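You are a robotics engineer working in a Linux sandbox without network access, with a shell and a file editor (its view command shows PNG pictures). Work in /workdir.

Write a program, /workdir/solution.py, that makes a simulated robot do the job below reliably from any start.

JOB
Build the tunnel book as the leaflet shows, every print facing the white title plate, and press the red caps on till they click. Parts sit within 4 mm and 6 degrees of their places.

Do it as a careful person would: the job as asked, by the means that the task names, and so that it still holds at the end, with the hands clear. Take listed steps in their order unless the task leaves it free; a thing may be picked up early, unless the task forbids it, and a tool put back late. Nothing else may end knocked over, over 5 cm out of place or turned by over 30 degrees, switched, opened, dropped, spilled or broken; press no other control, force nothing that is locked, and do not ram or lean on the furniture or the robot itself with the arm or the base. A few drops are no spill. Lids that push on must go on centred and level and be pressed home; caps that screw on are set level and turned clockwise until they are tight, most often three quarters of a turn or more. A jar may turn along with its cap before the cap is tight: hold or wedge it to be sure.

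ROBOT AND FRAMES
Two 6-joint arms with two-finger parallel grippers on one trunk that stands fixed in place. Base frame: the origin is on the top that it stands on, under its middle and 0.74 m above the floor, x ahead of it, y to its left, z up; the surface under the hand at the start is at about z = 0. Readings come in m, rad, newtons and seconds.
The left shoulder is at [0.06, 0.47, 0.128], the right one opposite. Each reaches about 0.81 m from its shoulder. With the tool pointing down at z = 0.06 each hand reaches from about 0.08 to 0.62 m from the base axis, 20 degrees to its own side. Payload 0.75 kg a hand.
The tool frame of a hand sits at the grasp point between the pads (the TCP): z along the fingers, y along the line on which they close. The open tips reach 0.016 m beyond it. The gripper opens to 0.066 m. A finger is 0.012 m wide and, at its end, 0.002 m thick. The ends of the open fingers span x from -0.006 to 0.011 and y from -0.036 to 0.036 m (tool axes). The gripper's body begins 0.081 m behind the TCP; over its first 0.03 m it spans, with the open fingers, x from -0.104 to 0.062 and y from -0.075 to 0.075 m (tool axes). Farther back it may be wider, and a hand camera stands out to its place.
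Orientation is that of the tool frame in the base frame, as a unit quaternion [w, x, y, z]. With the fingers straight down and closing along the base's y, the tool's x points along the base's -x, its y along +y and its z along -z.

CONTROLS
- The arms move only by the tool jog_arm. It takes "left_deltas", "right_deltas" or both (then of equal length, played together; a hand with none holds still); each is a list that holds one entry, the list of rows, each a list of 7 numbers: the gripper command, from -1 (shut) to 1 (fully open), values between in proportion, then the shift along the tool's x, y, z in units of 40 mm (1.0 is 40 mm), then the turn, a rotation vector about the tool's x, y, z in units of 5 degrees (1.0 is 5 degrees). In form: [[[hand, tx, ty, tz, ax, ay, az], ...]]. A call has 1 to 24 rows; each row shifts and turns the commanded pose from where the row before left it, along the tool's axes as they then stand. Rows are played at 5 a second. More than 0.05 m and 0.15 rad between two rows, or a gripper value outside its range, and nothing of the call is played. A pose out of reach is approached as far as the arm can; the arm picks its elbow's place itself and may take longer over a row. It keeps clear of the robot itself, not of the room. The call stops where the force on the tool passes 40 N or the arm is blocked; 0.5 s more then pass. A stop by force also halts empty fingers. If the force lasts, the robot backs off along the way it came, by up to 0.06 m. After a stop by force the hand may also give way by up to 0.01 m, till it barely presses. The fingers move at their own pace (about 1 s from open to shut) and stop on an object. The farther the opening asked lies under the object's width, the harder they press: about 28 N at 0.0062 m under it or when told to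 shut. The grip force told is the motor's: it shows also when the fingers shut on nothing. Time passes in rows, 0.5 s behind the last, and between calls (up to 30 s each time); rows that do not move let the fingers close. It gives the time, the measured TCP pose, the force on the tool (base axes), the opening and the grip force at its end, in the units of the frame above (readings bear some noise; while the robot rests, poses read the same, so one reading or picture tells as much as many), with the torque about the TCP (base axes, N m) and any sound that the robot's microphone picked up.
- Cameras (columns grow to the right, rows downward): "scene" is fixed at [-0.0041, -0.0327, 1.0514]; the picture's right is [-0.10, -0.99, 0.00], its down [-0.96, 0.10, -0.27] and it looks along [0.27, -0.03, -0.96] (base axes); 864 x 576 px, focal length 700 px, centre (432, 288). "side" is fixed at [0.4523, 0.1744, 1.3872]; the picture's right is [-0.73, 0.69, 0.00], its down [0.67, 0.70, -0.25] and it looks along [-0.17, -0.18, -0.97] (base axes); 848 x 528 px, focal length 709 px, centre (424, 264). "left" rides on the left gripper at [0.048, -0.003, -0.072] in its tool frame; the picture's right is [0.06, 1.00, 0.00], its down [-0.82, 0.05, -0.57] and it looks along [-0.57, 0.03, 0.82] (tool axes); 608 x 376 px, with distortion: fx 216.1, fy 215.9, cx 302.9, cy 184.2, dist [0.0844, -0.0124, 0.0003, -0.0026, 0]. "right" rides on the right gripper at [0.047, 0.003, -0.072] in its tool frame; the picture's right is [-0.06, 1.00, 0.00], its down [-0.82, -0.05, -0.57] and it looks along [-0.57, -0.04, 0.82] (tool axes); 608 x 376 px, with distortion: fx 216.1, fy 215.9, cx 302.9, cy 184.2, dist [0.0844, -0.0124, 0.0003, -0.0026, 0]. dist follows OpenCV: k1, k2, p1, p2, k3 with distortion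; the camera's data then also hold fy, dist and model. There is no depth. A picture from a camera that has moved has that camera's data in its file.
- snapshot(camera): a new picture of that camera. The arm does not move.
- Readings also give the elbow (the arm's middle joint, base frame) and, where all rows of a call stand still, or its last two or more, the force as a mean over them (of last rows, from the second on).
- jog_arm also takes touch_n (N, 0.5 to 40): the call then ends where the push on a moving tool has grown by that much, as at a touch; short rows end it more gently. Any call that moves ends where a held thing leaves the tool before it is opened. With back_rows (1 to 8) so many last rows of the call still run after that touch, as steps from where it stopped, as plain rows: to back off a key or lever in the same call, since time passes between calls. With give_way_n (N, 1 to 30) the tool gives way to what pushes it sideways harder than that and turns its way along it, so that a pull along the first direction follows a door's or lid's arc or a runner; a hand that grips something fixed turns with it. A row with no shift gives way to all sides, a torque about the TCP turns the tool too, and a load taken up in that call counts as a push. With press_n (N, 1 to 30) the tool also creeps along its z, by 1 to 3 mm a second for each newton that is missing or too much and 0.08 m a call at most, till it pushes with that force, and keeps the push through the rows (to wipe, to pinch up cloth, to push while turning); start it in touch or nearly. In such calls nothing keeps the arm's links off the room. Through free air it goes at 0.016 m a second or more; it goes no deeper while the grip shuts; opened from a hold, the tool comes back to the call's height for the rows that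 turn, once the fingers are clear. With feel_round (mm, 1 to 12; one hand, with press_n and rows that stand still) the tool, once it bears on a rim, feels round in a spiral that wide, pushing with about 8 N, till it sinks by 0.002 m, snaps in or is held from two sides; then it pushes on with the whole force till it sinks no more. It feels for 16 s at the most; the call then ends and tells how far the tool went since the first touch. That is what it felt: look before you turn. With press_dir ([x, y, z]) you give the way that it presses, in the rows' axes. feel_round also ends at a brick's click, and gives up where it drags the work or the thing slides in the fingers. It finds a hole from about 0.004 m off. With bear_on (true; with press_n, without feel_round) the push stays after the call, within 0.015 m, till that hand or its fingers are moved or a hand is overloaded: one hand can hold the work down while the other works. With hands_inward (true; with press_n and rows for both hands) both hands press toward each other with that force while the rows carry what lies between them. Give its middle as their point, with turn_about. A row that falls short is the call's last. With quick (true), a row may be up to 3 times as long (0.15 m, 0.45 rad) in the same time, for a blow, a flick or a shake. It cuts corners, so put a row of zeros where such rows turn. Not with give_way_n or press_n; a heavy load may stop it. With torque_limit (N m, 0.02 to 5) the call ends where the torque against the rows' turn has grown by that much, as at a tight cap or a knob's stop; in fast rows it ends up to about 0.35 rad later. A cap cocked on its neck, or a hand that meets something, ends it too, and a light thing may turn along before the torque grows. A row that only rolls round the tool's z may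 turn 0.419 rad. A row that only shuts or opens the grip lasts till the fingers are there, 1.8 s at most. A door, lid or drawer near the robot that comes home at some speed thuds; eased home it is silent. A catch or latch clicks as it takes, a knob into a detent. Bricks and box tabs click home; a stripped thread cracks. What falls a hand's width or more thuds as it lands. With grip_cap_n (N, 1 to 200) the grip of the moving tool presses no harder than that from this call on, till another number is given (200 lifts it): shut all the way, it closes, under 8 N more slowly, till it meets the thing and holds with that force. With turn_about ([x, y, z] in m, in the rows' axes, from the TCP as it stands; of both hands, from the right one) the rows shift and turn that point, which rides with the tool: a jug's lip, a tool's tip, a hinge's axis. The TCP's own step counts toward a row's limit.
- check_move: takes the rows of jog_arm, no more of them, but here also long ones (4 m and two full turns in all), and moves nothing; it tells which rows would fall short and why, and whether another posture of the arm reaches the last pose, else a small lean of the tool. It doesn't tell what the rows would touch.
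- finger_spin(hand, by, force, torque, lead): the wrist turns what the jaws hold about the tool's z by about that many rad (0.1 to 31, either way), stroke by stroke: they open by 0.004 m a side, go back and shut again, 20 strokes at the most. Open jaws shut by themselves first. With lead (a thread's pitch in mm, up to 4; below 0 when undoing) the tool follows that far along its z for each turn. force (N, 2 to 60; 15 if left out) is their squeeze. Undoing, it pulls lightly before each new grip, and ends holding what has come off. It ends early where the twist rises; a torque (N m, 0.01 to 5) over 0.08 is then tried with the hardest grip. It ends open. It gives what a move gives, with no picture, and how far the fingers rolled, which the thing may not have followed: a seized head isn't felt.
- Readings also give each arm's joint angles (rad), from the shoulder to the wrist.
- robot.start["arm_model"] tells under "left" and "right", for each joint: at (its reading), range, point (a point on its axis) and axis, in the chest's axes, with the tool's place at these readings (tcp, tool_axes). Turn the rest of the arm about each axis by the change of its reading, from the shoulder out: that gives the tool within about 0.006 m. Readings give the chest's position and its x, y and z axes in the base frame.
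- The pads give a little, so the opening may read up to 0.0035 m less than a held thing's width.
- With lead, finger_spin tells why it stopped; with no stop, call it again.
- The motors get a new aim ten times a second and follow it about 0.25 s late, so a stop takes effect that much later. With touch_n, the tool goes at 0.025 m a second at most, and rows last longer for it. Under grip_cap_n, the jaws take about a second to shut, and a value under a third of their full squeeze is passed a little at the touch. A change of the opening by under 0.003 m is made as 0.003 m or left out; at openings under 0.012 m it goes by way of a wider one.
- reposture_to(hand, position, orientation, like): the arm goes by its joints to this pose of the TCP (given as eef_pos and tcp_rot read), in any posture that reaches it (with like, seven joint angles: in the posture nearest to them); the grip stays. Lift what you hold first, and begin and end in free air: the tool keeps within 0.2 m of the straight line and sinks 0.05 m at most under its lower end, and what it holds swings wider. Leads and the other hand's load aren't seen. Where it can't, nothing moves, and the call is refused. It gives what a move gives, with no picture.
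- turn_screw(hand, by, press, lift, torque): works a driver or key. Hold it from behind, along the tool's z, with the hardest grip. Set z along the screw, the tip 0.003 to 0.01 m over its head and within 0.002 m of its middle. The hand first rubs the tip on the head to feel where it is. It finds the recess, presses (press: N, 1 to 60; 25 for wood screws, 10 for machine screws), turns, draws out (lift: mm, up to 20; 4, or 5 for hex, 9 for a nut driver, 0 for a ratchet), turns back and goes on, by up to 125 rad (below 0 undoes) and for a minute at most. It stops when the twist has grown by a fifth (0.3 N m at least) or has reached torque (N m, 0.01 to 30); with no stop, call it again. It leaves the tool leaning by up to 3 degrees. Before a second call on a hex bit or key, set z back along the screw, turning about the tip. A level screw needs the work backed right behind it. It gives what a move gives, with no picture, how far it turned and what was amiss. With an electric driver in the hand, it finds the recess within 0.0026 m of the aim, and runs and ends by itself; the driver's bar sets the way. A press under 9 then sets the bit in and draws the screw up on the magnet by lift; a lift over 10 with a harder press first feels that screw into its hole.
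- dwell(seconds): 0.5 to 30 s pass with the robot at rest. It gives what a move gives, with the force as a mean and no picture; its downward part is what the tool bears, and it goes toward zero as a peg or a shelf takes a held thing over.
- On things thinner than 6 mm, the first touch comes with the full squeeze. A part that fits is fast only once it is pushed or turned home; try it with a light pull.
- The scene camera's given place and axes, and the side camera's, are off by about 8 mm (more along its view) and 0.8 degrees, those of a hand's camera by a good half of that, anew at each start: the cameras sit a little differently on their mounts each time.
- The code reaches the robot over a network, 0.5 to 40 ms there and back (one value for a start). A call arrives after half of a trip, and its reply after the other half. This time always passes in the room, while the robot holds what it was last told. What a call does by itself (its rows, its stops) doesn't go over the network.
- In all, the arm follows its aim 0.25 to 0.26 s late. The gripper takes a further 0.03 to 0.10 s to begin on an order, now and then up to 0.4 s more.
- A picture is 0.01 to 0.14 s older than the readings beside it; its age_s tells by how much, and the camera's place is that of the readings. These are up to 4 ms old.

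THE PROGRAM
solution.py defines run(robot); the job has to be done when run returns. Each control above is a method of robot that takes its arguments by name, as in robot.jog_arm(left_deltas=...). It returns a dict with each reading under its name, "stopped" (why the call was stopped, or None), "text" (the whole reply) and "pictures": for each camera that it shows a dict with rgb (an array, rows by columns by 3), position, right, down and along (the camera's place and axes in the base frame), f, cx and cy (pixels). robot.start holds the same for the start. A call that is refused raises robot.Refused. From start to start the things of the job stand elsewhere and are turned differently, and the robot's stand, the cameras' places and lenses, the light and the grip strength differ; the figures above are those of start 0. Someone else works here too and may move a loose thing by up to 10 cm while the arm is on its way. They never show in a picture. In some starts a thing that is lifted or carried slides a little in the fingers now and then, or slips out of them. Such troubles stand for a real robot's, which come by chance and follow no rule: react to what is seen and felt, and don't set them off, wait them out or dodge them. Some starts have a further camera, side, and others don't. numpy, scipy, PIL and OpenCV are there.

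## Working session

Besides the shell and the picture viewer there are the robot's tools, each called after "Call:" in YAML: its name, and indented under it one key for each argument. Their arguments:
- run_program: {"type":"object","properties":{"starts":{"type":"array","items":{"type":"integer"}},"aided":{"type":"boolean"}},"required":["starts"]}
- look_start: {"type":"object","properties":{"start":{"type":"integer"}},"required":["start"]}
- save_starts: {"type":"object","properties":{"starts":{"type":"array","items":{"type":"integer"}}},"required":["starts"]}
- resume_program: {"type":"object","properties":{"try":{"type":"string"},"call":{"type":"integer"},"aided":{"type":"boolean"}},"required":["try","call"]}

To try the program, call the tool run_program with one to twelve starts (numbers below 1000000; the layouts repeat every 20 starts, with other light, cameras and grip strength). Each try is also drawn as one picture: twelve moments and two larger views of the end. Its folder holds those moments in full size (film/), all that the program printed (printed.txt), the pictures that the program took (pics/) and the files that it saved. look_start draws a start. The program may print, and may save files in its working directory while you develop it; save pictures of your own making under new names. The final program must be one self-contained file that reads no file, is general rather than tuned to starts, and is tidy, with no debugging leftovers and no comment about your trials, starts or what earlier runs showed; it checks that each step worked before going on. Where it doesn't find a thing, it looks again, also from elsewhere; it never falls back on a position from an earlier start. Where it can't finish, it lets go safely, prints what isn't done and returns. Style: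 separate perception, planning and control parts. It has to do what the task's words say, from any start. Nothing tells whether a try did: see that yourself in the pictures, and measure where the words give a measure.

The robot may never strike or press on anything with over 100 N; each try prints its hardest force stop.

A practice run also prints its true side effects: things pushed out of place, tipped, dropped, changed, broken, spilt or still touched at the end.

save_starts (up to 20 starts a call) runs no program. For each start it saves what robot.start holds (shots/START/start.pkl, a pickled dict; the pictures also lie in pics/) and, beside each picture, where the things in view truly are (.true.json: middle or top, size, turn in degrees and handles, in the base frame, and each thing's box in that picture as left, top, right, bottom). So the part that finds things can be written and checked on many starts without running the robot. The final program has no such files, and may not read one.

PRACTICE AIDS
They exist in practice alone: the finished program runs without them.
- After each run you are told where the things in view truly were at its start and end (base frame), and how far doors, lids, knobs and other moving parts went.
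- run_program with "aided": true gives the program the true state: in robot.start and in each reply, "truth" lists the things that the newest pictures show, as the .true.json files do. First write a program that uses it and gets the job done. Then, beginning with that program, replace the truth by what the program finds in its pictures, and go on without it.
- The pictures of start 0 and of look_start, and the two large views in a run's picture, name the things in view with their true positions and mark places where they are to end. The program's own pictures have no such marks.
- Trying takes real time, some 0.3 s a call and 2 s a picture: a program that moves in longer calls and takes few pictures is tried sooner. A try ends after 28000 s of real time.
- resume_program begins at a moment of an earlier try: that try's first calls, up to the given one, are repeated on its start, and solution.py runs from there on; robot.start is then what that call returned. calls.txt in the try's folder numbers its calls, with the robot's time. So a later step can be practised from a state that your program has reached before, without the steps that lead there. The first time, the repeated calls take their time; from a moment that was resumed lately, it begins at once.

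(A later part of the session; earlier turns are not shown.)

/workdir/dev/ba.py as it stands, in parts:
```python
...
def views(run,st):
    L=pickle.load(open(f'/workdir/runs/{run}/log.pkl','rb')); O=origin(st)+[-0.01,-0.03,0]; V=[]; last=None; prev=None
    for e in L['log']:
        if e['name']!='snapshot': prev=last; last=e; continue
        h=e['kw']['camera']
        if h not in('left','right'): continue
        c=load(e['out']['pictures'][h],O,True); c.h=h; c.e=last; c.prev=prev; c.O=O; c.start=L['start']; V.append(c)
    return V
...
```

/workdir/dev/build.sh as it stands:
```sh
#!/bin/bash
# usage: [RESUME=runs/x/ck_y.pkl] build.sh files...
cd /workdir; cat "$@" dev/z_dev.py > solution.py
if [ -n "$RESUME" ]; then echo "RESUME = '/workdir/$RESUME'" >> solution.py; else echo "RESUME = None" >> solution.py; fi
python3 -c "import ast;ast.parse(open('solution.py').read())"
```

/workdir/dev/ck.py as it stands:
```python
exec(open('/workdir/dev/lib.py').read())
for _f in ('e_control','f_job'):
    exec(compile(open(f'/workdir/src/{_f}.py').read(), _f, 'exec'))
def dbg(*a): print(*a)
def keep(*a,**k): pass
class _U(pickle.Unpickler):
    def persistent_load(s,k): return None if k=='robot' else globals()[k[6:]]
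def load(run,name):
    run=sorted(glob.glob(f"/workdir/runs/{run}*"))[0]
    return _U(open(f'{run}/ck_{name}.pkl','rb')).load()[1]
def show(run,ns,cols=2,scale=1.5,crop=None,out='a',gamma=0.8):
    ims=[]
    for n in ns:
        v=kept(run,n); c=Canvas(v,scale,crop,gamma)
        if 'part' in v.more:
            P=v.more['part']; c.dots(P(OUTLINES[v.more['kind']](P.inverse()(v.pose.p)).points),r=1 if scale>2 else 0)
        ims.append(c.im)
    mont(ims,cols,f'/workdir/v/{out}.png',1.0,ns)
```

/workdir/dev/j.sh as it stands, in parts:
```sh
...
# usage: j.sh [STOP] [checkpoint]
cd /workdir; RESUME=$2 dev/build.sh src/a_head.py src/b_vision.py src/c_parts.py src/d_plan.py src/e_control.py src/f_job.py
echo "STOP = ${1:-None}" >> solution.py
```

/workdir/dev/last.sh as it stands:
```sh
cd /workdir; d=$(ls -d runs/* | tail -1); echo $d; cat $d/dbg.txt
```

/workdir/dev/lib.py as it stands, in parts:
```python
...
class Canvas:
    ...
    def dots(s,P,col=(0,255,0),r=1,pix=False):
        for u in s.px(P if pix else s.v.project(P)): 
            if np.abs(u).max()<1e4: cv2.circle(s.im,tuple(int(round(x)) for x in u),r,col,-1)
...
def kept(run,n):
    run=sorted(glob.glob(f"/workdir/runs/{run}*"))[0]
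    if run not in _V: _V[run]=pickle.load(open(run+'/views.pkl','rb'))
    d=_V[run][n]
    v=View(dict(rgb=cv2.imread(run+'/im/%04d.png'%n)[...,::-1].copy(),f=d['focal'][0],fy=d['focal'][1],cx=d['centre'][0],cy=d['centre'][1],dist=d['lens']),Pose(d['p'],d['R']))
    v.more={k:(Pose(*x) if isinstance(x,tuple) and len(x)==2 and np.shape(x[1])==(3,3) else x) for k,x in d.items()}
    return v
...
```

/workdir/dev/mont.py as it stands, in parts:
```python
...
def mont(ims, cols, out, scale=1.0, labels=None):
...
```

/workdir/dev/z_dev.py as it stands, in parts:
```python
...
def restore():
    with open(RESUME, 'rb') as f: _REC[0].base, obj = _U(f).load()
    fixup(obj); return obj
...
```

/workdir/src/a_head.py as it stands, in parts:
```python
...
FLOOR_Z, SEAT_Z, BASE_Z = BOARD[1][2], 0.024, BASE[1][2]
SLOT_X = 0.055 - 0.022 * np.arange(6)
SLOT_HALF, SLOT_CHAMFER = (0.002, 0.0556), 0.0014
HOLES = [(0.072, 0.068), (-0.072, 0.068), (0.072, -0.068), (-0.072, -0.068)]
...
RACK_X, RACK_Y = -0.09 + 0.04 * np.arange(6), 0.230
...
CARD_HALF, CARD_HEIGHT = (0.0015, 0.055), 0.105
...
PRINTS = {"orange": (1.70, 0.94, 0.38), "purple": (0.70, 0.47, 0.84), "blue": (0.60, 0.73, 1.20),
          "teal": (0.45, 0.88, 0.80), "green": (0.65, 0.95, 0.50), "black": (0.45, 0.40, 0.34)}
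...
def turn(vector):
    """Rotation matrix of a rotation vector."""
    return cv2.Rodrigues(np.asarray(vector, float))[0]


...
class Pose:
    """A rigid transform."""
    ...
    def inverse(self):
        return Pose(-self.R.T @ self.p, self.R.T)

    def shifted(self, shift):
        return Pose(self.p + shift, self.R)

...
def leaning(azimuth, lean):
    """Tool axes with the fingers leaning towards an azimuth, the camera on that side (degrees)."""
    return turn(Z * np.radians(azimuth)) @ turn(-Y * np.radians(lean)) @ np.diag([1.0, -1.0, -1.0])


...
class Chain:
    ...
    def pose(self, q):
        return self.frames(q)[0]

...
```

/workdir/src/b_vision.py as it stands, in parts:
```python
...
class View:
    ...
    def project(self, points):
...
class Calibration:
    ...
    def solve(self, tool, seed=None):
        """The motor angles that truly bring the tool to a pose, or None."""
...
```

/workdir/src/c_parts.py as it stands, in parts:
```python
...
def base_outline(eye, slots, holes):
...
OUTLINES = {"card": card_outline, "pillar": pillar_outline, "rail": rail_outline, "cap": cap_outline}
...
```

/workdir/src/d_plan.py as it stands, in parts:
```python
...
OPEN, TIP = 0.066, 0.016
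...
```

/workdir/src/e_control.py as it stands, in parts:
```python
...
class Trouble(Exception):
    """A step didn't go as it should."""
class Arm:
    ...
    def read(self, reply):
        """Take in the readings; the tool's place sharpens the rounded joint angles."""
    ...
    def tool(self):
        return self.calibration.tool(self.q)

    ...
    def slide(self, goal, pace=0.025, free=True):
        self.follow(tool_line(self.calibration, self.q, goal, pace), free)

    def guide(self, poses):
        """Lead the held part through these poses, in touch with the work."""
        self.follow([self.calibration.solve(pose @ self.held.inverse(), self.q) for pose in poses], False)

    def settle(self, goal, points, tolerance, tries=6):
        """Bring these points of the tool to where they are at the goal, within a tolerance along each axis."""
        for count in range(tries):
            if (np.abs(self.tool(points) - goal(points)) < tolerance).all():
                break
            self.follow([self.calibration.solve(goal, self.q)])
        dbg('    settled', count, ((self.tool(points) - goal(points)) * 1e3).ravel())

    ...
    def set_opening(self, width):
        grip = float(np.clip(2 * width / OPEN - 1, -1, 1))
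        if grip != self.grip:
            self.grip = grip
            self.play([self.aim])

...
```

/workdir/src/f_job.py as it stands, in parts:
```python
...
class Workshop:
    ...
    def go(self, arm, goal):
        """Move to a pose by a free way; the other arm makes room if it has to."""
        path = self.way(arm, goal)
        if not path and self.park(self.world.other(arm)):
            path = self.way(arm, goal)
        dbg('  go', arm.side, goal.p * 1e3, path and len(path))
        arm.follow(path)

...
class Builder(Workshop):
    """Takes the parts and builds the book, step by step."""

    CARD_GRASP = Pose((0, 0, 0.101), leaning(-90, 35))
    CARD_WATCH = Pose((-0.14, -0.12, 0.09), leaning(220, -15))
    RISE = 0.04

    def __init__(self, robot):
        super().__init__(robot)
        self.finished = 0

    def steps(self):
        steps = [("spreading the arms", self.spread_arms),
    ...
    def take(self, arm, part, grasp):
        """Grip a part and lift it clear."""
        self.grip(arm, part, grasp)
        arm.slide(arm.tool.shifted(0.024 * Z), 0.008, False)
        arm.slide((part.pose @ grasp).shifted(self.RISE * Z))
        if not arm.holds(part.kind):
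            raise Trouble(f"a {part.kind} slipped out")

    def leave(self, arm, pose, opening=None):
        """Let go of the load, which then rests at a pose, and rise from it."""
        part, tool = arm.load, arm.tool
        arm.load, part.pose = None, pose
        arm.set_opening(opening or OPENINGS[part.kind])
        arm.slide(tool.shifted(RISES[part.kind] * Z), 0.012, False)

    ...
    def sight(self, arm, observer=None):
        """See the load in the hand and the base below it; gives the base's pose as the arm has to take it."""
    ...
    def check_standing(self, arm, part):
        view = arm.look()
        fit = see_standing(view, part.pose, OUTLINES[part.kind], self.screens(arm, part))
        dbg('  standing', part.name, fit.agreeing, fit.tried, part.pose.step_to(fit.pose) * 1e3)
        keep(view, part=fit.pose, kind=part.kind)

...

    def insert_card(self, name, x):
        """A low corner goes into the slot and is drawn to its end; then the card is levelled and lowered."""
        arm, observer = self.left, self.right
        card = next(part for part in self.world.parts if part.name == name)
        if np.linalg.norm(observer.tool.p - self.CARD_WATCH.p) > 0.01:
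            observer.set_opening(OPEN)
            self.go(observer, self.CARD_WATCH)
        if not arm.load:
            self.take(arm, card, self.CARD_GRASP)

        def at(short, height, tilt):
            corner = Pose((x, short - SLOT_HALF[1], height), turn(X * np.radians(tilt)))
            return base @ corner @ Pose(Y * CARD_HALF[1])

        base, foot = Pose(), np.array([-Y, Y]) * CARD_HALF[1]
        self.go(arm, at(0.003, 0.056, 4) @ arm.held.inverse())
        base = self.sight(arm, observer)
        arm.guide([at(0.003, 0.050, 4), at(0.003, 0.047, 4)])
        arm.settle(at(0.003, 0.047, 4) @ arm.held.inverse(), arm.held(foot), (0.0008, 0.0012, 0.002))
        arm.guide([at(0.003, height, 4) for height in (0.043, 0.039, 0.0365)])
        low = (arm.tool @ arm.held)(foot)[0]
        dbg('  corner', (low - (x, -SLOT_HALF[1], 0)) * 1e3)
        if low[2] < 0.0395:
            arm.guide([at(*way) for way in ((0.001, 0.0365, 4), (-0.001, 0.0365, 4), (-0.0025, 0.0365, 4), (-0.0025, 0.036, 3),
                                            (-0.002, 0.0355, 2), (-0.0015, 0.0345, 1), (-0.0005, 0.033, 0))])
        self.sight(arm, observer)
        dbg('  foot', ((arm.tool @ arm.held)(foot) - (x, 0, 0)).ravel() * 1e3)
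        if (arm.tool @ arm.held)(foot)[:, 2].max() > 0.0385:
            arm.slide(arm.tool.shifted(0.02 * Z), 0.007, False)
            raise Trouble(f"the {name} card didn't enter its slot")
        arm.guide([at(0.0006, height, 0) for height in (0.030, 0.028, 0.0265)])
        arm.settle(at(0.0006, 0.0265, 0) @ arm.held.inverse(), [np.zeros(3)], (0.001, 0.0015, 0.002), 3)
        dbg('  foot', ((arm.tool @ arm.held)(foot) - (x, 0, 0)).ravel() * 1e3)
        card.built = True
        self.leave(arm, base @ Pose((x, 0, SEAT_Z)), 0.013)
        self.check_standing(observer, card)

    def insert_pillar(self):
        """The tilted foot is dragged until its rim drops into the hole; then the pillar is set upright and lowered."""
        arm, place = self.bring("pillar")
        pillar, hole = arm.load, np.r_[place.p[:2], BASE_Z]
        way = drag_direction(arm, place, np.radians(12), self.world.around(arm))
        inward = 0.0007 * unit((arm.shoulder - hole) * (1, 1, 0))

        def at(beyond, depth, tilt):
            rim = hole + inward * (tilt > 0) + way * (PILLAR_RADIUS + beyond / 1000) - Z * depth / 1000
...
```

View /workdir/v/a.png

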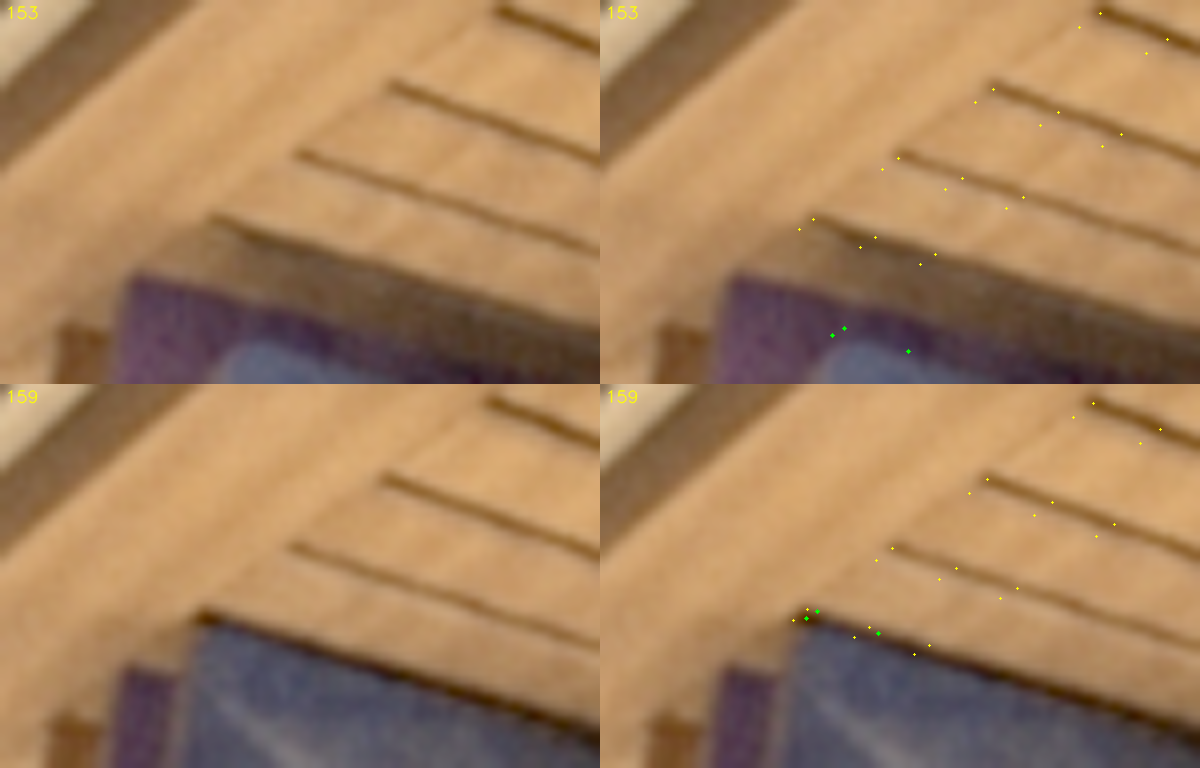

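```bash
cd /workdir && python3 - <<'E'
p='src/f_job.py'; s=open(p).read()
old=s[s.index("    def insert_card(self"):s.index("    def insert_pillar(self")]
new='''    def insert_card(self, name, x):
        arm, observer = self.left, self.right
        card = next(part for part in self.world.parts if part.name == name)
        if np.linalg.norm(observer.tool.p - self.CARD_WATCH.p) > 0.01:
            observer.set_opening(OPEN)
            self.go(observer, self.CARD_WATCH)
        if not arm.load:
            self.take(arm, card, self.CARD_GRASP)
        seat = self.lower_card(arm, observer, x)
        card.built = True
        self.leave(arm, seat, 0.013)
        self.check_standing(observer, card)

    def lower_card(self, arm, observer, x, error=np.zeros(3)):
        """A low corner feels its way into the slot and is drawn to its end; then the card is levelled and lowered."""
        base, foot, aside = Pose(), np.array([-Y, Y]) * CARD_HALF[1], 0

        def at(short, depth, tilt):
            corner = np.array([x + aside / 1000, short / 1000 - SLOT_HALF[1], BASE_Z - depth / 1000]) + error
            return base @ Pose(corner, turn(X * np.radians(tilt))) @ Pose(Y * CARD_HALF[1])

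        def depths():
            return 1000 * (BASE_Z - (base.inverse() @ arm.tool @ arm.held)(foot)[:, 2])

        def note(label):
            dbg('  ' + label, (((base.inverse() @ arm.tool @ arm.held)(foot) - (x, 0, BASE_Z) - error) * 1e3 - np.array([-Y, Y]) * 55.6).ravel())

        self.go(arm, at(6, -15, 8) @ arm.held.inverse())
        base = self.sight(arm, observer)
        for aside in (0, -1.3, 1.3, -2.6, 2.6):
            arm.guide([at(6, -7, 8), at(6, -4.5, 8)])
            arm.settle(at(6, -4.5, 8) @ arm.held.inverse(), arm.held(foot), (0.0007, 0.002, 0.002))
            arm.guide([at(6, depth, 8) for depth in (-2, 0.5, 2.5, 4.5)])
            note('peck %.1f' % aside)
            if depths()[0] > 0.5:
                arm.guide([at(6, depth, 8) for depth in (6.5, 8, 9.5)])
                note('deeper')
                if depths()[0] > 4.5:
                    break
            arm.guide([at(6, depth, 8) for depth in (0, -4, -8, -11)])
        else:
            raise Trouble("a card didn't find its slot")
        arm.guide([at(*stage) for stage in ((4, 9.7, 8), (2, 9.9, 8), (0.5, 10.1, 8), (-1, 10.3, 8))])
        note('dragged')
        arm.guide([at(*stage) for stage in ((-1.3, 10.5, 6.5), (-1.6, 10.5, 5), (-1.8, 10.5, 3.5), (-1.5, 10.5, 2), (-0.5, 11, 0))])
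        note('level')
        self.sight(arm, observer)
        note('seen')
        if depths().min() < 3.5:
            arm.slide(arm.tool.shifted(0.03 * Z), 0.007, False)
            raise Trouble("a card didn't enter its slot")
        arm.guide([at(0.6, depth, 0) for depth in (12.5, 14, 15.5)])
        arm.settle(at(0.6, 15.5, 0) @ arm.held.inverse(), [np.zeros(3)], (0.001, 0.0015, 0.002), 3)
        note('down')
        return base @ Pose((x, 0, SEAT_Z))

'''
open(p,'w').write(s.replace(old,new))
E
cat > dev/x9.py <<'E'

def run(robot):
    B=restore(); arm,obs=B.left,B.right
    k=B.finished-7; name=list(PRINTS)[k]; x=SLOT_X[k]
    card=next(p for p in B.world.parts if p.name==name)
    if np.linalg.norm(obs.tool.p - B.CARD_WATCH.p) > 0.01:
        obs.set_opening(OPEN); B.go(obs, B.CARD_WATCH)
    B.take(arm,card,B.CARD_GRASP)
    for e in [(0,0),(1,1.5),(-1,-1.5),(0.5,-1),(-0.5,1),(1.5,0),(-1.5,0),(0,2),(0,-2),(0,0)]:
        dbg('TRIAL',e)
        try:
            B.lower_card(arm,obs,x,np.r_[e,0]/1000)
            arm.slide(arm.tool.shifted(0.03*Z),0.007,False)
        except Trouble as t: dbg('TROUBLE',t)
E
python3 - <<'E'
exec(open('/workdir/dev/ck.py').read())
B=load('028_start2','7')
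for t in (4,8):
  for x in SLOT_X[[0,5]]:
    P=Pose((x,0.006-SLOT_HALF[1],0.057),turn(X*np.radians(t)))@Pose(Y*0.055)@B.CARD_GRASP
    print(t,x,B.left.calibration.solve(P))
E
RESUME=runs/028_start0/ck_9.pkl dev/build.sh src/[a-f]_*.py dev/x9.py; grep CHECKP runs/028_start0/dbg.txt | tail -7 | head -3; grep "CHECKPOINT [789] " runs/028_start[26]/dbg.txt
```

```text
4 0.055 [0.93 0.81 0.62 0.35 1.27 2.42]
4 -0.054999999999999986 [1.11 0.51 1.15 0.3  0.99 2.53]
8 0.055 None
8 -0.054999999999999986 [1.13 0.59 0.99 0.24 1.13 2.59]
[115 200s] CHECKPOINT 8 115
[143 231s] CHECKPOINT 9 143
[160 252s] CHECKPOINT t160 160
runs/028_start2/dbg.txt:[61 101s] CHECKPOINT 7 61
runs/028_start2/dbg.txt:[112 158s] CHECKPOINT 8 112
runs/028_start2/dbg.txt:[151 198s] CHECKPOINT 9 151
runs/028_start6/dbg.txt:[113 201s] CHECKPOINT 7 113
runs/028_start6/dbg.txt:[140 234s] CHECKPOINT 8 140
runs/028_start6/dbg.txt:[211 298s] CHECKPOINT 9 211
```

Call:
resume_program:
  try: "runs/028_start0"
  call: 143
  aided: true

```text
start 0: the program ran to its end; ended at 508 s after 260 calls; force stops 0; side effects: tunnel card blue is still touched; picture: runs/029_start0/film.png
truly, at the start (base frame, m): black scene card middle [0.325, 0.2, 0.071], turned -90.0 degrees; green scene card middle [0.445, 0.2, 0.071], turned -90.0 degrees; teal scene card middle [0.245, 0.2, 0.071], turned -90.0 degrees; blue scene card middle [0.365, 0.2, 0.071], turned -90.0 degrees; purple scene card middle [0.285, 0.2, 0.071], turned -90.0 degrees; orange scene card middle [0.405, 0.2, 0.071], turned -90.0 degrees; pillar middle [0.255, -0.18, 0.08], turned 90.0 degrees; pillar middle [0.315, -0.18, 0.08], turned 90.0 degrees; pillar middle [0.375, -0.18, 0.08], turned 90.0 degrees; pillar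 middle [0.435, -0.18, 0.08], turned 90.0 degrees; top rail middle [0.335, -0.302, 0.023], turned -90.0 degrees; top rail middle [0.383, -0.419, 0.019], turned -74.0 degrees; red end cap middle [0.185, -0.273, 0.009], turned 177.0 degrees; red end cap middle [0.159, -0.186, 0.009], turned 9.0 degrees; red end cap middle [0.506, -0.245, 0.027], turned 35.0 degrees; red end cap middle [0.472, -0.088, 0.027], turned 53.0 degrees
truly, at the end (base frame, m): black scene card middle [0.325, 0.2, 0.071], turned -90.0 degrees; green scene card middle [0.445, 0.2, 0.071], turned -90.0 degrees; teal scene card middle [0.245, 0.2, 0.071], turned -90.0 degrees; blue scene card middle [0.35, -0.032, 0.108], turned -89.0 degrees; purple scene card middle [0.369, -0.031, 0.077], turned -90.0 degrees; orange scene card middle [0.391, -0.03, 0.077], turned -90.0 degrees; pillar middle [0.255, -0.18, 0.08], turned 90.0 degrees; pillar middle [0.315, -0.18, 0.08], turned 90.0 degrees; pillar middle [0.375, -0.18, 0.08], turned 90.0 degrees; pillar middle [0.435, -0.18, 0.08], turned 90.0 degrees; top rail middle [0.335, -0.302, 0.023], turned -90.0 degrees; top rail middle [0.151, 0.028, 0.005], turned 0.0 degrees; red end cap middle [0.185, -0.273, 0.009], turned 177.0 degrees; red end cap middle [0.159, -0.186, 0.009], turned 9.0 degrees; red end cap middle [0.506, -0.245, 0.027], turned 35.0 degrees; red end cap middle [0.472, -0.088, 0.027], turned 53.0 degrees
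```

```bash
cd /workdir && dev/last.sh | grep -E 'TRIAL|TROUB|peck|deeper|dragged|level|\]   seen|down|Error' | cut -d']' -f2- | cut -c1-70
```

```text
 TRIAL (0, 0)
   peck 0.0 [ 2.8  5.1  1.7  2.2  2.9 15.9]
   peck -1.3 [-1.   5.8  1.1 -1.3  3.6 16. ]
   peck 1.3 [ 2.9  4.1  1.8  2.9  2.  15.8]
   peck -2.6 [-2.2  5.7 -3.  -2.1  3.4 11.9]
   deeper [-2.   5.6 -6.3 -2.1  3.4  8.5]
   dragged [-1.4  0.3 -4.2 -1.5 -1.9 10.9]
   level [ -2.   -1.4 -10.5  -1.9  -2.6 -10.3]
   seen [ -1.7   1.2 -13.6  -0.7  -0.   -9.8]
   down [ -2.    1.3 -17.1  -2.    0.1 -16.8]
 TRIAL (1, 1.5)
   peck 0.0 [ 2.2  4.1  1.6  1.5  2.  15.6]
   peck -1.3 [-1.9  6.  -3.4 -1.8  3.7 11.7]
   deeper [-1.7  6.  -8.2 -1.8  3.8  6.9]
   dragged [ -2.4   2.  -11.2  -2.1  -0.4   4.8]
   level [ -2.7  -1.6 -12.5  -2.3  -2.8 -12.1]
   seen [ -3.   -0.  -14.5  -3.3  -1.3 -11.6]
   down [ -1.8  -0.1 -17.4  -1.9  -1.3 -17.5]
 TRIAL (-1, -1.5)
   peck 0.0 [ 1.2  5.1  0.1  1.   3.  14.5]
   peck -1.3 [ 1.1  4.3  0.4  1.3  2.2 14.4]
   peck 1.3 [ 2.7  3.8  1.6  2.4  1.7 15.6]
   peck -2.6 [-0.7  4.8 -0.3 -0.8  2.7 13.8]
   peck 2.6 [ 5.9  3.   1.4  5.1  0.9 15. ]
 TROUBLE a card didn't find its slot
 TRIAL (0.5, -1)
   peck 0.0 [ 1.2  3.7  0.7  0.8  1.7 14.5]
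   peck -1.3 [ 0.8  3.7  1.1  0.4  1.6 15. ]
   peck 1.3 [ 3.4  4.   1.2  2.9  1.9 15.6]
   peck -2.6 [-3.2  5.5 -6.2 -3.3  3.2  9.1]
   deeper [-3.2  5.5 -9.8 -2.8  3.3  5.4]
   dragged [-1.7  1.  -8.4 -1.6 -1.3  7.4]
   level [ -2.9  -1.6 -11.6  -2.6  -2.8 -11.5]
   seen [ -2.9   2.6 -14.2  -2.3   1.3  -9.1]
   down [ -2.    0.5 -17.4  -1.8  -0.7 -17.5]
 TRIAL (-0.5, 1)
   peck 0.0 [ 2.2  4.   1.3  2.2  1.9 15.4]
   peck -1.3 [-0.9  5.3 -1.7 -0.9  3.1 13.2]
   deeper [-1.1  5.2 -7.1 -1.3  2.9  7.8]
   dragged [-0.8 -0.  -8.7 -0.7 -2.4  7.1]
   level [ -1.3  -2.  -11.9  -0.8  -3.2 -12.1]
   seen [ -1.6   0.3 -14.2  -1.6  -0.9 -11.1]
   down [ -0.7  -0.6 -17.2  -0.6  -1.8 -17.4]
 TRIAL (1.5, 0)
   peck 0.0 [ 2.1  4.6  1.1  1.3  2.4 15.6]
   peck -1.3 [ 0.9  4.4  0.9  0.7  2.3 15.3]
   peck 1.3 [ 3.4  4.6  1.3  2.9  2.5 15.7]
   peck -2.6 [-1.7  4.8 -2.3 -2.1  2.6 12.4]
   deeper [-1.9  4.7 -6.2 -2.1  2.6  8.3]
   dragged [-1.5  0.4 -6.6 -1.8 -1.8  8.6]
   level [ -2.9  -2.1 -10.5  -2.5  -3.3 -11. ]
   seen [ -3.5   1.4 -13.1  -4.1   0.1  -9.1]
   down [ -3.2   1.2 -17.2  -2.7   0.  -16.8]
 TRIAL (-1.5, 0)
   peck 0.0 [ 0.1  6.  -4.4 -0.2  3.7 11.3]
   deeper [ 0.1  5.2 -9.9 -0.3  3.   5. ]
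   dragged [  0.1   1.9 -11.5   0.   -0.5   4.6]
   level [ -0.9  -1.8 -15.5  -0.1  -3.  -15.1]
   seen [ -1.1   1.8 -17.2  -1.6   0.5 -12.7]
   down [  0.1  -0.1 -17.4   0.3  -1.3 -17. ]
 TRIAL (0, 2)
   peck 0.0 [-1.3  5.8 -4.9 -0.9  3.6 10.4]
   deeper [-0.9  5.3 -9.3 -0.6  3.   5.9]
   dragged [ -0.4   0.6 -11.4  -0.2  -1.7   4. ]
   level [ -1.4  -1.2 -15.4  -0.9  -2.4 -15. ]
   seen [ -4.   -2.9 -13.1  -4.1  -4.1 -15.4]
   down [ -1.9  -1.1 -15.8  -1.6  -2.3 -16.1]
 TRIAL (0, -2)
   peck 0.0 [ 2.   3.7  1.   1.7  1.6 14.7]
   peck -1.3 [-2.6  4.4 -1.3 -2.4  2.2 13.4]
   deeper [-1.1  4.3 -3.9 -1.5  2.2 10.5]
   peck 1.3 [ 2.7  3.7  0.9  2.3  1.6 15.5]
   peck -2.6 [-2.1  4.7  0.1 -1.7  2.6 14.4]
   peck 2.6 [ 2.8  3.8  0.8  2.8  1.7 15.2]
 TROUBLE a card didn't find its slot
 TRIAL (0, 0)
   peck 0.0 [ 2.9  4.1  0.7  2.   2.  14.8]
   peck -1.3 [ 0.7  4.7  0.8 -0.1  2.6 15.3]
   peck 1.3 [ 2.2  4.4  0.3  2.6  2.2 15.1]
   peck -2.6 [-1.3  5.5  0.  -1.5  3.3 14.9]
   peck 2.6 [ 3.9  3.8  0.4  3.6  1.7 14.8]
 TROUBLE a card didn't find its slot
```

```bash
cd /workdir && python3 - <<'E'
p='src/f_job.py'; s=open(p).read()
old=s[s.index("        self.go(arm, at(6, -15, 8) @"):s.index("        arm.guide([at(*stage) for stage in ((4, 9.7, 8)")]
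new='''        self.go(arm, at(16, -15, 8, -3) @ arm.held.inverse())
        base = self.sight(arm, observer)
        arm.guide([at(16, -7, 8, -3), at(16, -4.5, 8, -3)])
        arm.settle(at(16, -4.5, 8, -3) @ arm.held.inverse(), arm.held(foot), (0.001, 0.002, 0.002))
        arm.guide([at(16, depth, 8, -3) for depth in (-2, 0.5, 2.5)])
        note('landed')
        arm.guide([at(16 - 12 * share, 2.5 + 2 * share, 8, 6 * share - 3) for share in np.linspace(0.1, 1, 10)])
        note('peck')
        arm.guide([at(4, depth, 8, aside) for depth, aside in ((5.5, 1.5), (6.5, 0), (8, 0), (9.5, 0))])
        note('deeper')
        if depths()[0] < 4.5:
            arm.guide([at(6, depth, 8) for depth in (0, -4, -8, -11)])
            raise Trouble("a card didn't find its slot")
'''
s=s.replace(old,new).replace("base, foot, aside = Pose(), np.array([-Y, Y]) * CARD_HALF[1], 0","base, foot = Pose(), np.array([-Y, Y]) * CARD_HALF[1]").replace("def at(short, depth, tilt):","def at(short, depth, tilt, aside=0):").replace("((4, 9.7, 8), (2, 9.9, 8)","((3, 9.7, 8), (2, 9.9, 8)")
open(p,'w').write(s)
E
python3 - <<'E'
exec(open('/workdir/dev/ck.py').read())
for run in ('028_start2','028_start5'):
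  B=load(run,'7'); c=B.left.calibration; v0=c.values.copy()
  for dx in (0,-0.05):
   c.values=v0+np.r_[dx,np.zeros(19)]
   for lean in (35,40):
    G=Pose((0,0,0.101),leaning(-90,lean)); r=[]
    for t,x,d in ((8,0.055,0.057),(8,0.055,0.03),(0,-0.055,0.024)):
      q=c.solve(Pose((x,0.002-SLOT_HALF[1],d),turn(X*np.radians(t)))@Pose(Y*0.055)@G); r.append(None if q is None else q[[2,4,5]].round(2))
    for x in RACK_X[[0,5]]:
      q=c.solve(Pose((x,RACK_Y,FLOOR_Z))@G); r.append(None if q is None else q[[2,4,5]].round(2))
    print(run,dx,lean,*r)
E
RESUME=runs/028_start0/ck_9.pkl dev/build.sh src/[a-f]_*.py dev/x9.py
```

```text
028_start2 0 35 None [0.31 1.43 2.49] [1.33 0.79 2.42] [2.24 0.67 1.9 ] [1.61 0.98 1.69]
028_start2 0 40 [0.49 1.31 2.44] [0.65 1.19 2.4 ] [1.42 0.67 2.3 ] [2.3  0.63 1.71] [1.65 0.96 1.57]
028_start2 -0.05 35 [0.68 1.29 2.53] [0.8  1.19 2.5 ] [1.45 0.71 2.52] [2.35 0.59 2.07] [1.8  0.9  1.69]
028_start2 -0.05 40 [0.86 1.12 2.46] [0.95 1.04 2.43] [1.53 0.59 2.41] [2.4  0.54 1.87] [1.85 0.88 1.56]
028_start5 0 35 [1.16 1.12 2.38] [1.23 1.04 2.35] [1.78 0.66 2.29] [2.46 0.83 1.71] [1.8  1.03 1.56]
028_start5 0 40 [1.25 1.02 2.3 ] [1.32 0.95 2.26] [1.85 0.58 2.13] [2.51 0.83 1.55] [1.83 1.04 1.46]
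028_start5 -0.05 35 [1.35 1.03 2.44] [1.42 0.95 2.41] [1.89 0.58 2.41] [2.58 0.78 1.89] [2.   0.97 1.55]
028_start5 -0.05 40 [1.44 0.93 2.36] [1.5  0.85 2.32] [1.96 0.49 2.24] [2.63 0.78 1.71] [2.03 0.98 1.44]
```

Call:
resume_program:
  try: "runs/028_start0"
  call: 143
  aided: true

```text
start 0: the program ran to its end; ended at 408 s after 151 calls; force stops 0; side effects: tunnel card blue is still touched; picture: runs/030_start0/film.png
truly, at the start (base frame, m): black scene card middle [0.325, 0.2, 0.071], turned -90.0 degrees; green scene card middle [0.445, 0.2, 0.071], turned -90.0 degrees; teal scene card middle [0.245, 0.2, 0.071], turned -90.0 degrees; blue scene card middle [0.365, 0.2, 0.071], turned -90.0 degrees; purple scene card middle [0.285, 0.2, 0.071], turned -90.0 degrees; orange scene card middle [0.405, 0.2, 0.071], turned -90.0 degrees; pillar middle [0.255, -0.18, 0.08], turned 90.0 degrees; pillar middle [0.315, -0.18, 0.08], turned 90.0 degrees; pillar middle [0.375, -0.18, 0.08], turned 90.0 degrees; pillar middle [0.435, -0.18, 0.08], turned 90.0 degrees; top rail middle [0.335, -0.302, 0.023], turned -90.0 degrees; top rail middle [0.383, -0.419, 0.019], turned -74.0 degrees; red end cap middle [0.185, -0.273, 0.009], turned 177.0 degrees; red end cap middle [0.159, -0.186, 0.009], turned 9.0 degrees; red end cap middle [0.506, -0.245, 0.027], turned 35.0 degrees; red end cap middle [0.472, -0.088, 0.027], turned 53.0 degrees
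truly, at the end (base frame, m): black scene card middle [0.325, 0.2, 0.071], turned -90.0 degrees; green scene card middle [0.445, 0.2, 0.071], turned -90.0 degrees; teal scene card middle [0.245, 0.2, 0.071], turned -90.0 degrees; blue scene card middle [0.348, -0.03, 0.104], turned -90.0 degrees; purple scene card middle [0.37, -0.031, 0.077], turned -90.0 degrees; orange scene card middle [0.391, -0.03, 0.077], turned -90.0 degrees; pillar middle [0.255, -0.18, 0.08], turned 90.0 degrees; pillar middle [0.315, -0.18, 0.08], turned 90.0 degrees; pillar middle [0.375, -0.18, 0.08], turned 90.0 degrees; pillar middle [0.435, -0.18, 0.08], turned 90.0 degrees; top rail middle [0.335, -0.302, 0.023], turned -90.0 degrees; top rail middle [0.151, 0.028, 0.005], turned 0.0 degrees; red end cap middle [0.185, -0.273, 0.009], turned 177.0 degrees; red end cap middle [0.159, -0.186, 0.009], turned 9.0 degrees; red end cap middle [0.506, -0.245, 0.027], turned 35.0 degrees; red end cap middle [0.472, -0.088, 0.027], turned 53.0 degrees
```

```bash
cd /workdir && dev/last.sh | grep -E 'TRIAL|TROUB|landed|peck|deeper|\]   seen|Error' | cut -d']' -f2- | sed -E 's/(\[ *[-0-9.]+ +[-0-9.]+ +[-0-9.]+) +[-0-9.]+ +[-0-9.]+/\1/' | tr -s ' ' | tr '\n' ' ' | sed 's/TRIAL/\n/g'
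```

```text
 
 (0, 0)  landed [-2.9 15.7 0.4 15.3]  peck [ 4.2 3.8 1.4 15.8]  deeper [ 2.7 2.1 -1.1 12.4]  TROUBLE a card didn't find its slot  
 (1, 1.5)  landed [-2.4 16.1 -0.7 14.4]  peck [ 0. 3.4 -1.5 13.8]  deeper [-2.6 3.5 -9. 6.6]  seen [ -2.6 -0.1 -14.6 -13.6]  
 (-1, -1.5)  landed [-1.6 15.7 -0.9 14.1]  peck [ 1.2 4.5 -3.9 11.8]  deeper [ -0.7 4.1 -11.8 4.1]  seen [ -0.3 3.4 -16.7 -12.5]  
 (0.5, -1)  landed [-2.4 15.2 -1. 13.8]  peck [ 3.1 3.9 -0.4 14.3]  deeper [ 3.3 2.1 -0.5 13. ]  TROUBLE a card didn't find its slot  
 (-0.5, 1)  landed [-1.8 16.4 -1.6 13.9]  peck [ 1.3 4.5 -5.7 10. ]  deeper [ -0.9 3.6 -12.3 3.2]  seen [ -1.5 1.8 -16.1 -12.6]  
 (1.5, 0)  landed [-1.5 15. -0.8 14.1]  peck [ 3.8 4.4 -0.3 14.5]  deeper [ 4.1 3.1 -0.2 13.5]  TROUBLE a card didn't find its slot  
 (-1.5, 0)  landed [-2.6 15.6 -1. 14.2]  peck [ 1.8 4.4 -4.9 10.4]  deeper [ 0.8 3.4 -9.5 5.5]  seen [ -1.1 -0.1 -13.7 -12.3]  
 (0, 2)  landed [-1.9 16.7 -1. 14.5]  peck [ 0.5 4.4 -4.2 11.3]  deeper [-0.8 3.6 -7.9 7.6]  seen [ -2.1 -1. -13.5 -13.9]  
 (0, -2)  landed [-3. 14.9 -0.2 15. ]  peck [ 0.1 3.2 -3.2 11.9]  deeper [-1.8 3.2 -9.6 5.6]  seen [ -2.2 3.2 -16.3 -8.8]  
 (0, 0)  landed [-3.1 16.5 -1.7 13.7]  peck [ 0.1 4. -4.8 10.4]  deeper [-0.7 2.9 -7.8 7.3]  seen [ -2.7 1.3 -16.5 -13. ] 
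```

```bash
cd /workdir && grep -E "base|in hand" runs/030_start0/dbg.txt | head -9 | cut -c1-120; python3 -c "
exec(open('/workdir/dev/ck.py').read())
V=pickle.load(open('runs/030_start0/views.pkl','rb')); ns=sorted(V); print(ns[:6])
ims=[]
for n in ns[:2]:
    v=kept('030',n); P=v.more['part']; u=v.project((0.011,-0.04,0.045)).astype(int)
    for k in (0,1):
      c=Canvas(v,4,(max(0,u[0]-75),max(0,u[1]-45),max(0,u[0]-75)+150,max(0,u[1]-45)+100),0.6)
      if k:
        c.dots(base_outline(v.pose.p,SLOT_X[2:],HOLES).points,(0,255,255),1)
        P=Pose(*V[ns[1]]['part']); c.dots(P(OUTLINES['card'](P.inverse()(v.pose.p)).points),r=1)
      ims.append(c.im)
mont(ims,2,'v/a.png',1.0,[0,0,1,1])
"
```

```text
[152 246s]   base [ 0.3 -0.5 -0.1  0.5 -0.3 -2.5]
[153 246s]   base seen [ 0.6  0.9  0.5  0.7  1.1 -7.1]
[153 246s]   in hand 70 83 [ -1.2   1.8   1.   27.6  12.1 -10.2] at [ 5.7 17.7 62.5]
[161 257s]   base [ 0.4 -0.4 -0.1  0.4 -0.1 -0.7]
[162 257s]   base seen [ 0.6  1.   0.5  0.8  1.  -6. ]
[162 257s]   in hand 64 78 [ -1.8  -1.2   0.  -16.6  22.2  -9.4] at [ 8.5 14.4 69.4]
[172 270s]   base [ 0.1 -0.3 -0.1  0.4 -0.1  1.8]
[173 270s]   base seen [ 0.6  1.   0.5  0.8  1.1 -6.4]
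[173 270s]   in hand 53 74 [-0.5  1.3 -0.6  3.1  2.7  7.9] at [ 9.7  0.4 27.8]
[152, 153, 161, 162, 172, 173]
```

View /workdir/v/a.png

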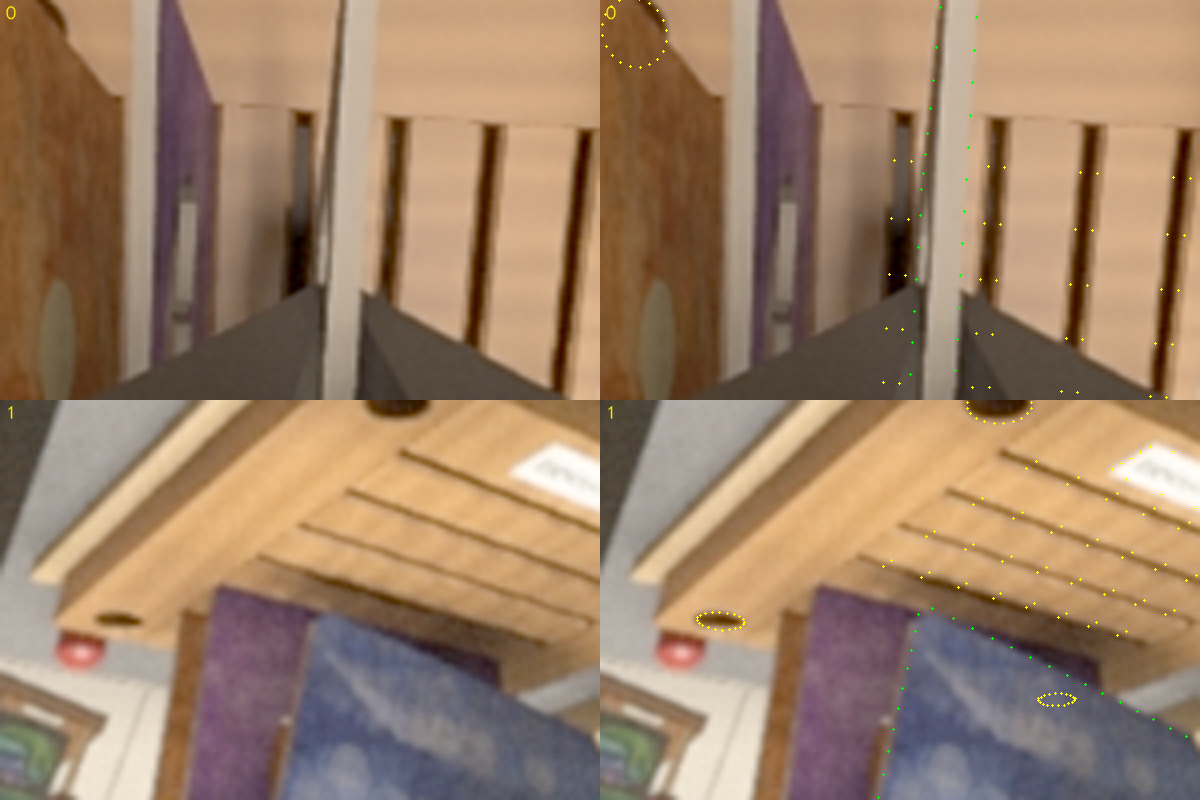

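```bash
cd /workdir && python3 - <<'E'
p='src/f_job.py'; s=open(p).read()
s=s.replace("at(16, -15, 8, -3)","at(24, -15, 8, -5)").replace("at(16, -7, 8, -3)","at(24, -7, 8, -5)").replace("at(16, -4.5, 8, -3)","at(24, -4.5, 8, -5)").replace("at(16, depth, 8, -3)","at(24, depth, 8, -5)")
s=s.replace("at(16 - 12 * share, 2.5 + 2 * share, 8, 6 * share - 3) for share in np.linspace(0.1, 1, 10)","at(24 - 20 * share, 2.5 + 2 * share, 8, 10 * share - 5) for share in np.linspace(0, 1, 17)[1:]")
s=s.replace("((5.5, 1.5), (6.5, 0), (8, 0), (9.5, 0))","((5, 3), (5.5, 1), (6.5, 0), (8, 0), (9.5, 0))")
s=s.replace("leaning(-90, 35))\n    CARD_WATCH","leaning(-90, 40))\n    CARD_WATCH")
open(p,'w').write(s)
E
sed -i 's/for e in \[.*\]:/for e in [(0,0),(2,1.5),(-2,-1.5),(1,-1),(-1,1),(2.5,0),(-2.5,0),(0,2),(0,-2),(0,0)]:/' dev/x9.py
cat > dev/c9.sh <<'E'
cd /workdir; dev/last.sh | grep -E 'TRIAL|TROUB|landed|peck|deeper|\]   seen|Error' | cut -d']' -f2- | sed -E 's/(\[ *[-0-9.]+ +[-0-9.]+ +[-0-9.]+) +[-0-9.]+ +[-0-9.]+/\1/' | tr -s ' ' | tr '\n' ' ' | sed 's/TRIAL/\n/g'
E
chmod +x dev/c9.sh; RESUME=runs/028_start2/ck_7.pkl dev/build.sh src/[a-f]_*.py dev/x9.py
```

```text
(no output)
```

Call:
resume_program:
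  try: "runs/028_start2"
  call: 61

```text
start 2: the program ran to its end; ended at 211 s after 102 calls; force stops 0; side effects: tunnel card orange is still touched; picture: runs/031_start2/film.png
truly, at the start (base frame, m): black scene card middle [0.325, 0.15, 0.071], turned -90.0 degrees; green scene card middle [0.445, 0.15, 0.071], turned -90.0 degrees; teal scene card middle [0.245, 0.15, 0.071], turned -90.0 degrees; blue scene card middle [0.365, 0.15, 0.071], turned -90.0 degrees; purple scene card middle [0.285, 0.15, 0.071], turned -90.0 degrees; orange scene card middle [0.405, 0.15, 0.071], turned -90.0 degrees; pillar middle [0.255, -0.23, 0.08], turned 90.0 degrees; pillar middle [0.315, -0.23, 0.08], turned 90.0 degrees; pillar middle [0.375, -0.23, 0.08], turned 90.0 degrees; pillar middle [0.435, -0.23, 0.08], turned 90.0 degrees; top rail middle [0.335, -0.352, 0.023], turned -90.0 degrees; top rail middle [0.431, -0.44, 0.023], turned 92.0 degrees; red end cap middle [0.16, -0.287, 0.009], turned -162.0 degrees; red end cap middle [0.206, -0.324, 0.027], turned 175.0 degrees; red end cap middle [0.478, -0.213, 0.027], turned -116.0 degrees; red end cap middle [0.512, -0.277, 0.027], turned -179.0 degrees
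truly, at the end (base frame, m): black scene card middle [0.325, 0.15, 0.071], turned -90.0 degrees; green scene card middle [0.445, 0.15, 0.071], turned -90.0 degrees; teal scene card middle [0.245, 0.15, 0.071], turned -90.0 degrees; blue scene card middle [0.365, 0.15, 0.071], turned -90.0 degrees; purple scene card middle [0.285, 0.15, 0.071], turned -90.0 degrees; orange scene card middle [0.386, -0.065, 0.101], turned -90.0 degrees; pillar middle [0.255, -0.23, 0.08], turned 90.0 degrees; pillar middle [0.315, -0.23, 0.08], turned 90.0 degrees; pillar middle [0.375, -0.23, 0.08], turned 90.0 degrees; pillar middle [0.435, -0.23, 0.08], turned 90.0 degrees; top rail middle [0.335, -0.352, 0.023], turned -90.0 degrees; top rail middle [0.431, -0.44, 0.023], turned 91.0 degrees; red end cap middle [0.16, -0.287, 0.009], turned -162.0 degrees; red end cap middle [0.206, -0.324, 0.027], turned 175.0 degrees; red end cap middle [0.478, -0.213, 0.027], turned -117.0 degrees; red end cap middle [0.512, -0.277, 0.027], turned -179.0 degrees
```

```bash
cd /workdir && dev/c9.sh;  RESUME=runs/028_start6/ck_8.pkl dev/build.sh src/[a-f]_*.py dev/x9.py
```

```text
 
 (0, 0)  landed [-4.7 22.9 -0.3 14.5]  peck [ 4.3 5.7 3.2 18. ]  deeper [ 1.9 4.2 -0.2 13.8]  TROUBLE a card didn't find its slot  
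 (2, 1.5)  landed [-5.1 23.4 -0.7 14.3]  peck [ 3.7 4.6 -0.5 14.6]  deeper [ 2.4 3.3 -0.6 13.5]  TROUBLE a card didn't find its slot  
 (-2, -1.5)  landed [-3.8 20.8 0.4 14.2]  peck [ 3.5 5.8 0.6 15.6]  deeper [ 1.5 4.2 -0.6 13.5]  TROUBLE a card didn't find its slot  
 (1, -1)  landed [-4.7 23.4 1.5 16.7]  TROUBLE the left arm has no way there  
 (-1, 1)  landed [-3.8 22.7 0.4 15.3]  TROUBLE the left arm has no way there  
 (2.5, 0)  landed [-5.2 23.1 -0.3 14.7]  TROUBLE the left arm has no way there  
 (-2.5, 0)  landed [-4. 22.8 -0.3 15.1]  TROUBLE the left arm has no way there  
 (0, 2)  landed [-5.1 23.1 -0.1 14.9]  TROUBLE the left arm has no way there  
 (0, -2)  landed [-4.4 22.4 -0.5 14.3]  TROUBLE the left arm has no way there  
 (0, 0)  landed [-4.4 23.4 0.2 15.4]  TROUBLE the left arm has no way there 
```

Call:
resume_program:
  try: "runs/028_start6"
  call: 140

```text
start 6: the program ran to its end; ended at 428 s after 156 calls; force stops 0; side effects: tunnel card purple is still touched; picture: runs/032_start6/film.png
truly, at the start (base frame, m): black scene card middle [0.325, 0.25, 0.071], turned -90.0 degrees; green scene card middle [0.445, 0.25, 0.071], turned -90.0 degrees; teal scene card middle [0.245, 0.25, 0.071], turned -90.0 degrees; blue scene card middle [0.365, 0.25, 0.071], turned -90.0 degrees; purple scene card middle [0.285, 0.25, 0.071], turned -90.0 degrees; orange scene card middle [0.405, 0.25, 0.071], turned -90.0 degrees; pillar middle [0.255, -0.13, 0.08], turned 90.0 degrees; pillar middle [0.315, -0.13, 0.08], turned 90.0 degrees; pillar middle [0.375, -0.13, 0.08], turned 90.0 degrees; pillar middle [0.435, -0.13, 0.08], turned 90.0 degrees; top rail middle [0.335, -0.252, 0.023], turned -90.0 degrees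; top rail middle [0.364, -0.348, 0.023], turned -50.0 degrees; red end cap middle [0.171, -0.14, 0.009], turned -174.0 degrees; red end cap middle [0.223, -0.238, 0.027], turned 179.0 degrees; red end cap middle [0.465, 0.017, 0.027], turned -135.0 degrees; red end cap middle [0.511, -0.181, 0.027], turned -147.0 degrees
truly, at the end (base frame, m): black scene card middle [0.325, 0.25, 0.071], turned -90.0 degrees; green scene card middle [0.445, 0.25, 0.071], turned -90.0 degrees; teal scene card middle [0.245, 0.25, 0.071], turned -90.0 degrees; blue scene card middle [0.365, 0.25, 0.071], turned -90.0 degrees; purple scene card middle [0.366, 0.016, 0.112], turned -90.0 degrees; orange scene card middle [0.391, 0.02, 0.077], turned -90.0 degrees; pillar middle [0.255, -0.13, 0.08], turned 90.0 degrees; pillar middle [0.315, -0.13, 0.08], turned 90.0 degrees; pillar middle [0.375, -0.13, 0.08], turned 90.0 degrees; pillar middle [0.435, -0.13, 0.08], turned 90.0 degrees; top rail middle [0.15, 0.03, 0.005], turned 0.0 degrees; top rail middle [0.364, -0.348, 0.023], turned -50.0 degrees; red end cap middle [0.171, -0.14, 0.009], turned -174.0 degrees; red end cap middle [0.223, -0.238, 0.027], turned 179.0 degrees; red end cap middle [0.11, -0.13, 0.009], turned 86.0 degrees; red end cap middle [0.511, -0.181, 0.027], turned -147.0 degrees
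```

```bash
cd /workdir && dev/c9.sh
```

```text
 
 (0, 0)  landed [-4.3 23.7 -0.9 14.1]  peck [ 4.5 5. -2.7 12.8]  deeper [ 1.1 4. -11.9 3.3]  seen [ 1.2 1.8 -13.1 -10. ]  
 (2, 1.5)  landed [-5.3 24.4 -0.4 15. ]  peck [ 0.7 4.1 -5.2 10.1]  deeper [ -1.6 4.3 -13.3 2.4]  seen [ -1.8 0.4 -14.6 -11.6]  
 (-2, -1.5)  landed [-5.1 23.7 -0.4 14.9]  peck [ 3.1 4.7 -4.7 10.4]  deeper [ 0.8 3.7 -10.8 4.3]  seen [ 3. 3.2 -15. -10.4]  
 (1, -1)  landed [-4.9 21.8 0.7 14.9]  peck [ 3.8 3.2 -0.6 14.2]  deeper [ 4.6 0.1 0.1 12.8]  TROUBLE a card didn't find its slot  
 (-1, 1)  landed [-4.6 23.2 -0.5 14.8]  peck [ 2.8 4. -3.9 11.3]  deeper [ 0.9 3.5 -11. 4.2]  seen [ 1.9 1.2 -13.8 -10.5]  
 (2.5, 0)  landed [-3.8 22.9 -0.5 14.3]  peck [ 1. 4.7 -4.8 10.7]  deeper [ -1.3 3.4 -11.2 4.1]  seen [ 0.3 3.7 -16.5 -8.2]  
 (-2.5, 0)  landed [-5. 23.2 -1. 13.9]  peck [ 3.9 5.5 -5.5 10. ]  deeper [ 1.6 4.3 -11.8 3.4]  seen [ 2.2 2.8 -14.3 -10. ]  
 (0, 2)  landed [-5.8 23.8 -2.1 12.9]  peck [ 2.5 5.2 -4.6 10.6]  deeper [ 0.6 6.1 -11.5 4.3]  seen [ 0.7 0. -11.9 -10.4]  
 (0, -2)  landed [-5.6 24. -2.2 13.1]  peck [ 3.5 5.4 -5.3 10.8]  deeper [ 3.7 2.5 -4.9 9.4]  seen [ 0.9 4.2 -3.4 1.2]  TROUBLE a card didn't enter its slot  
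 (0, 0)  landed [-3.3 23.9 0.5 15.3]  peck [ 4.7 3.4 -0.4 14.1]  deeper [ 4.1 0.9 -0.4 12.6]  TROUBLE a card didn't find its slot 
```

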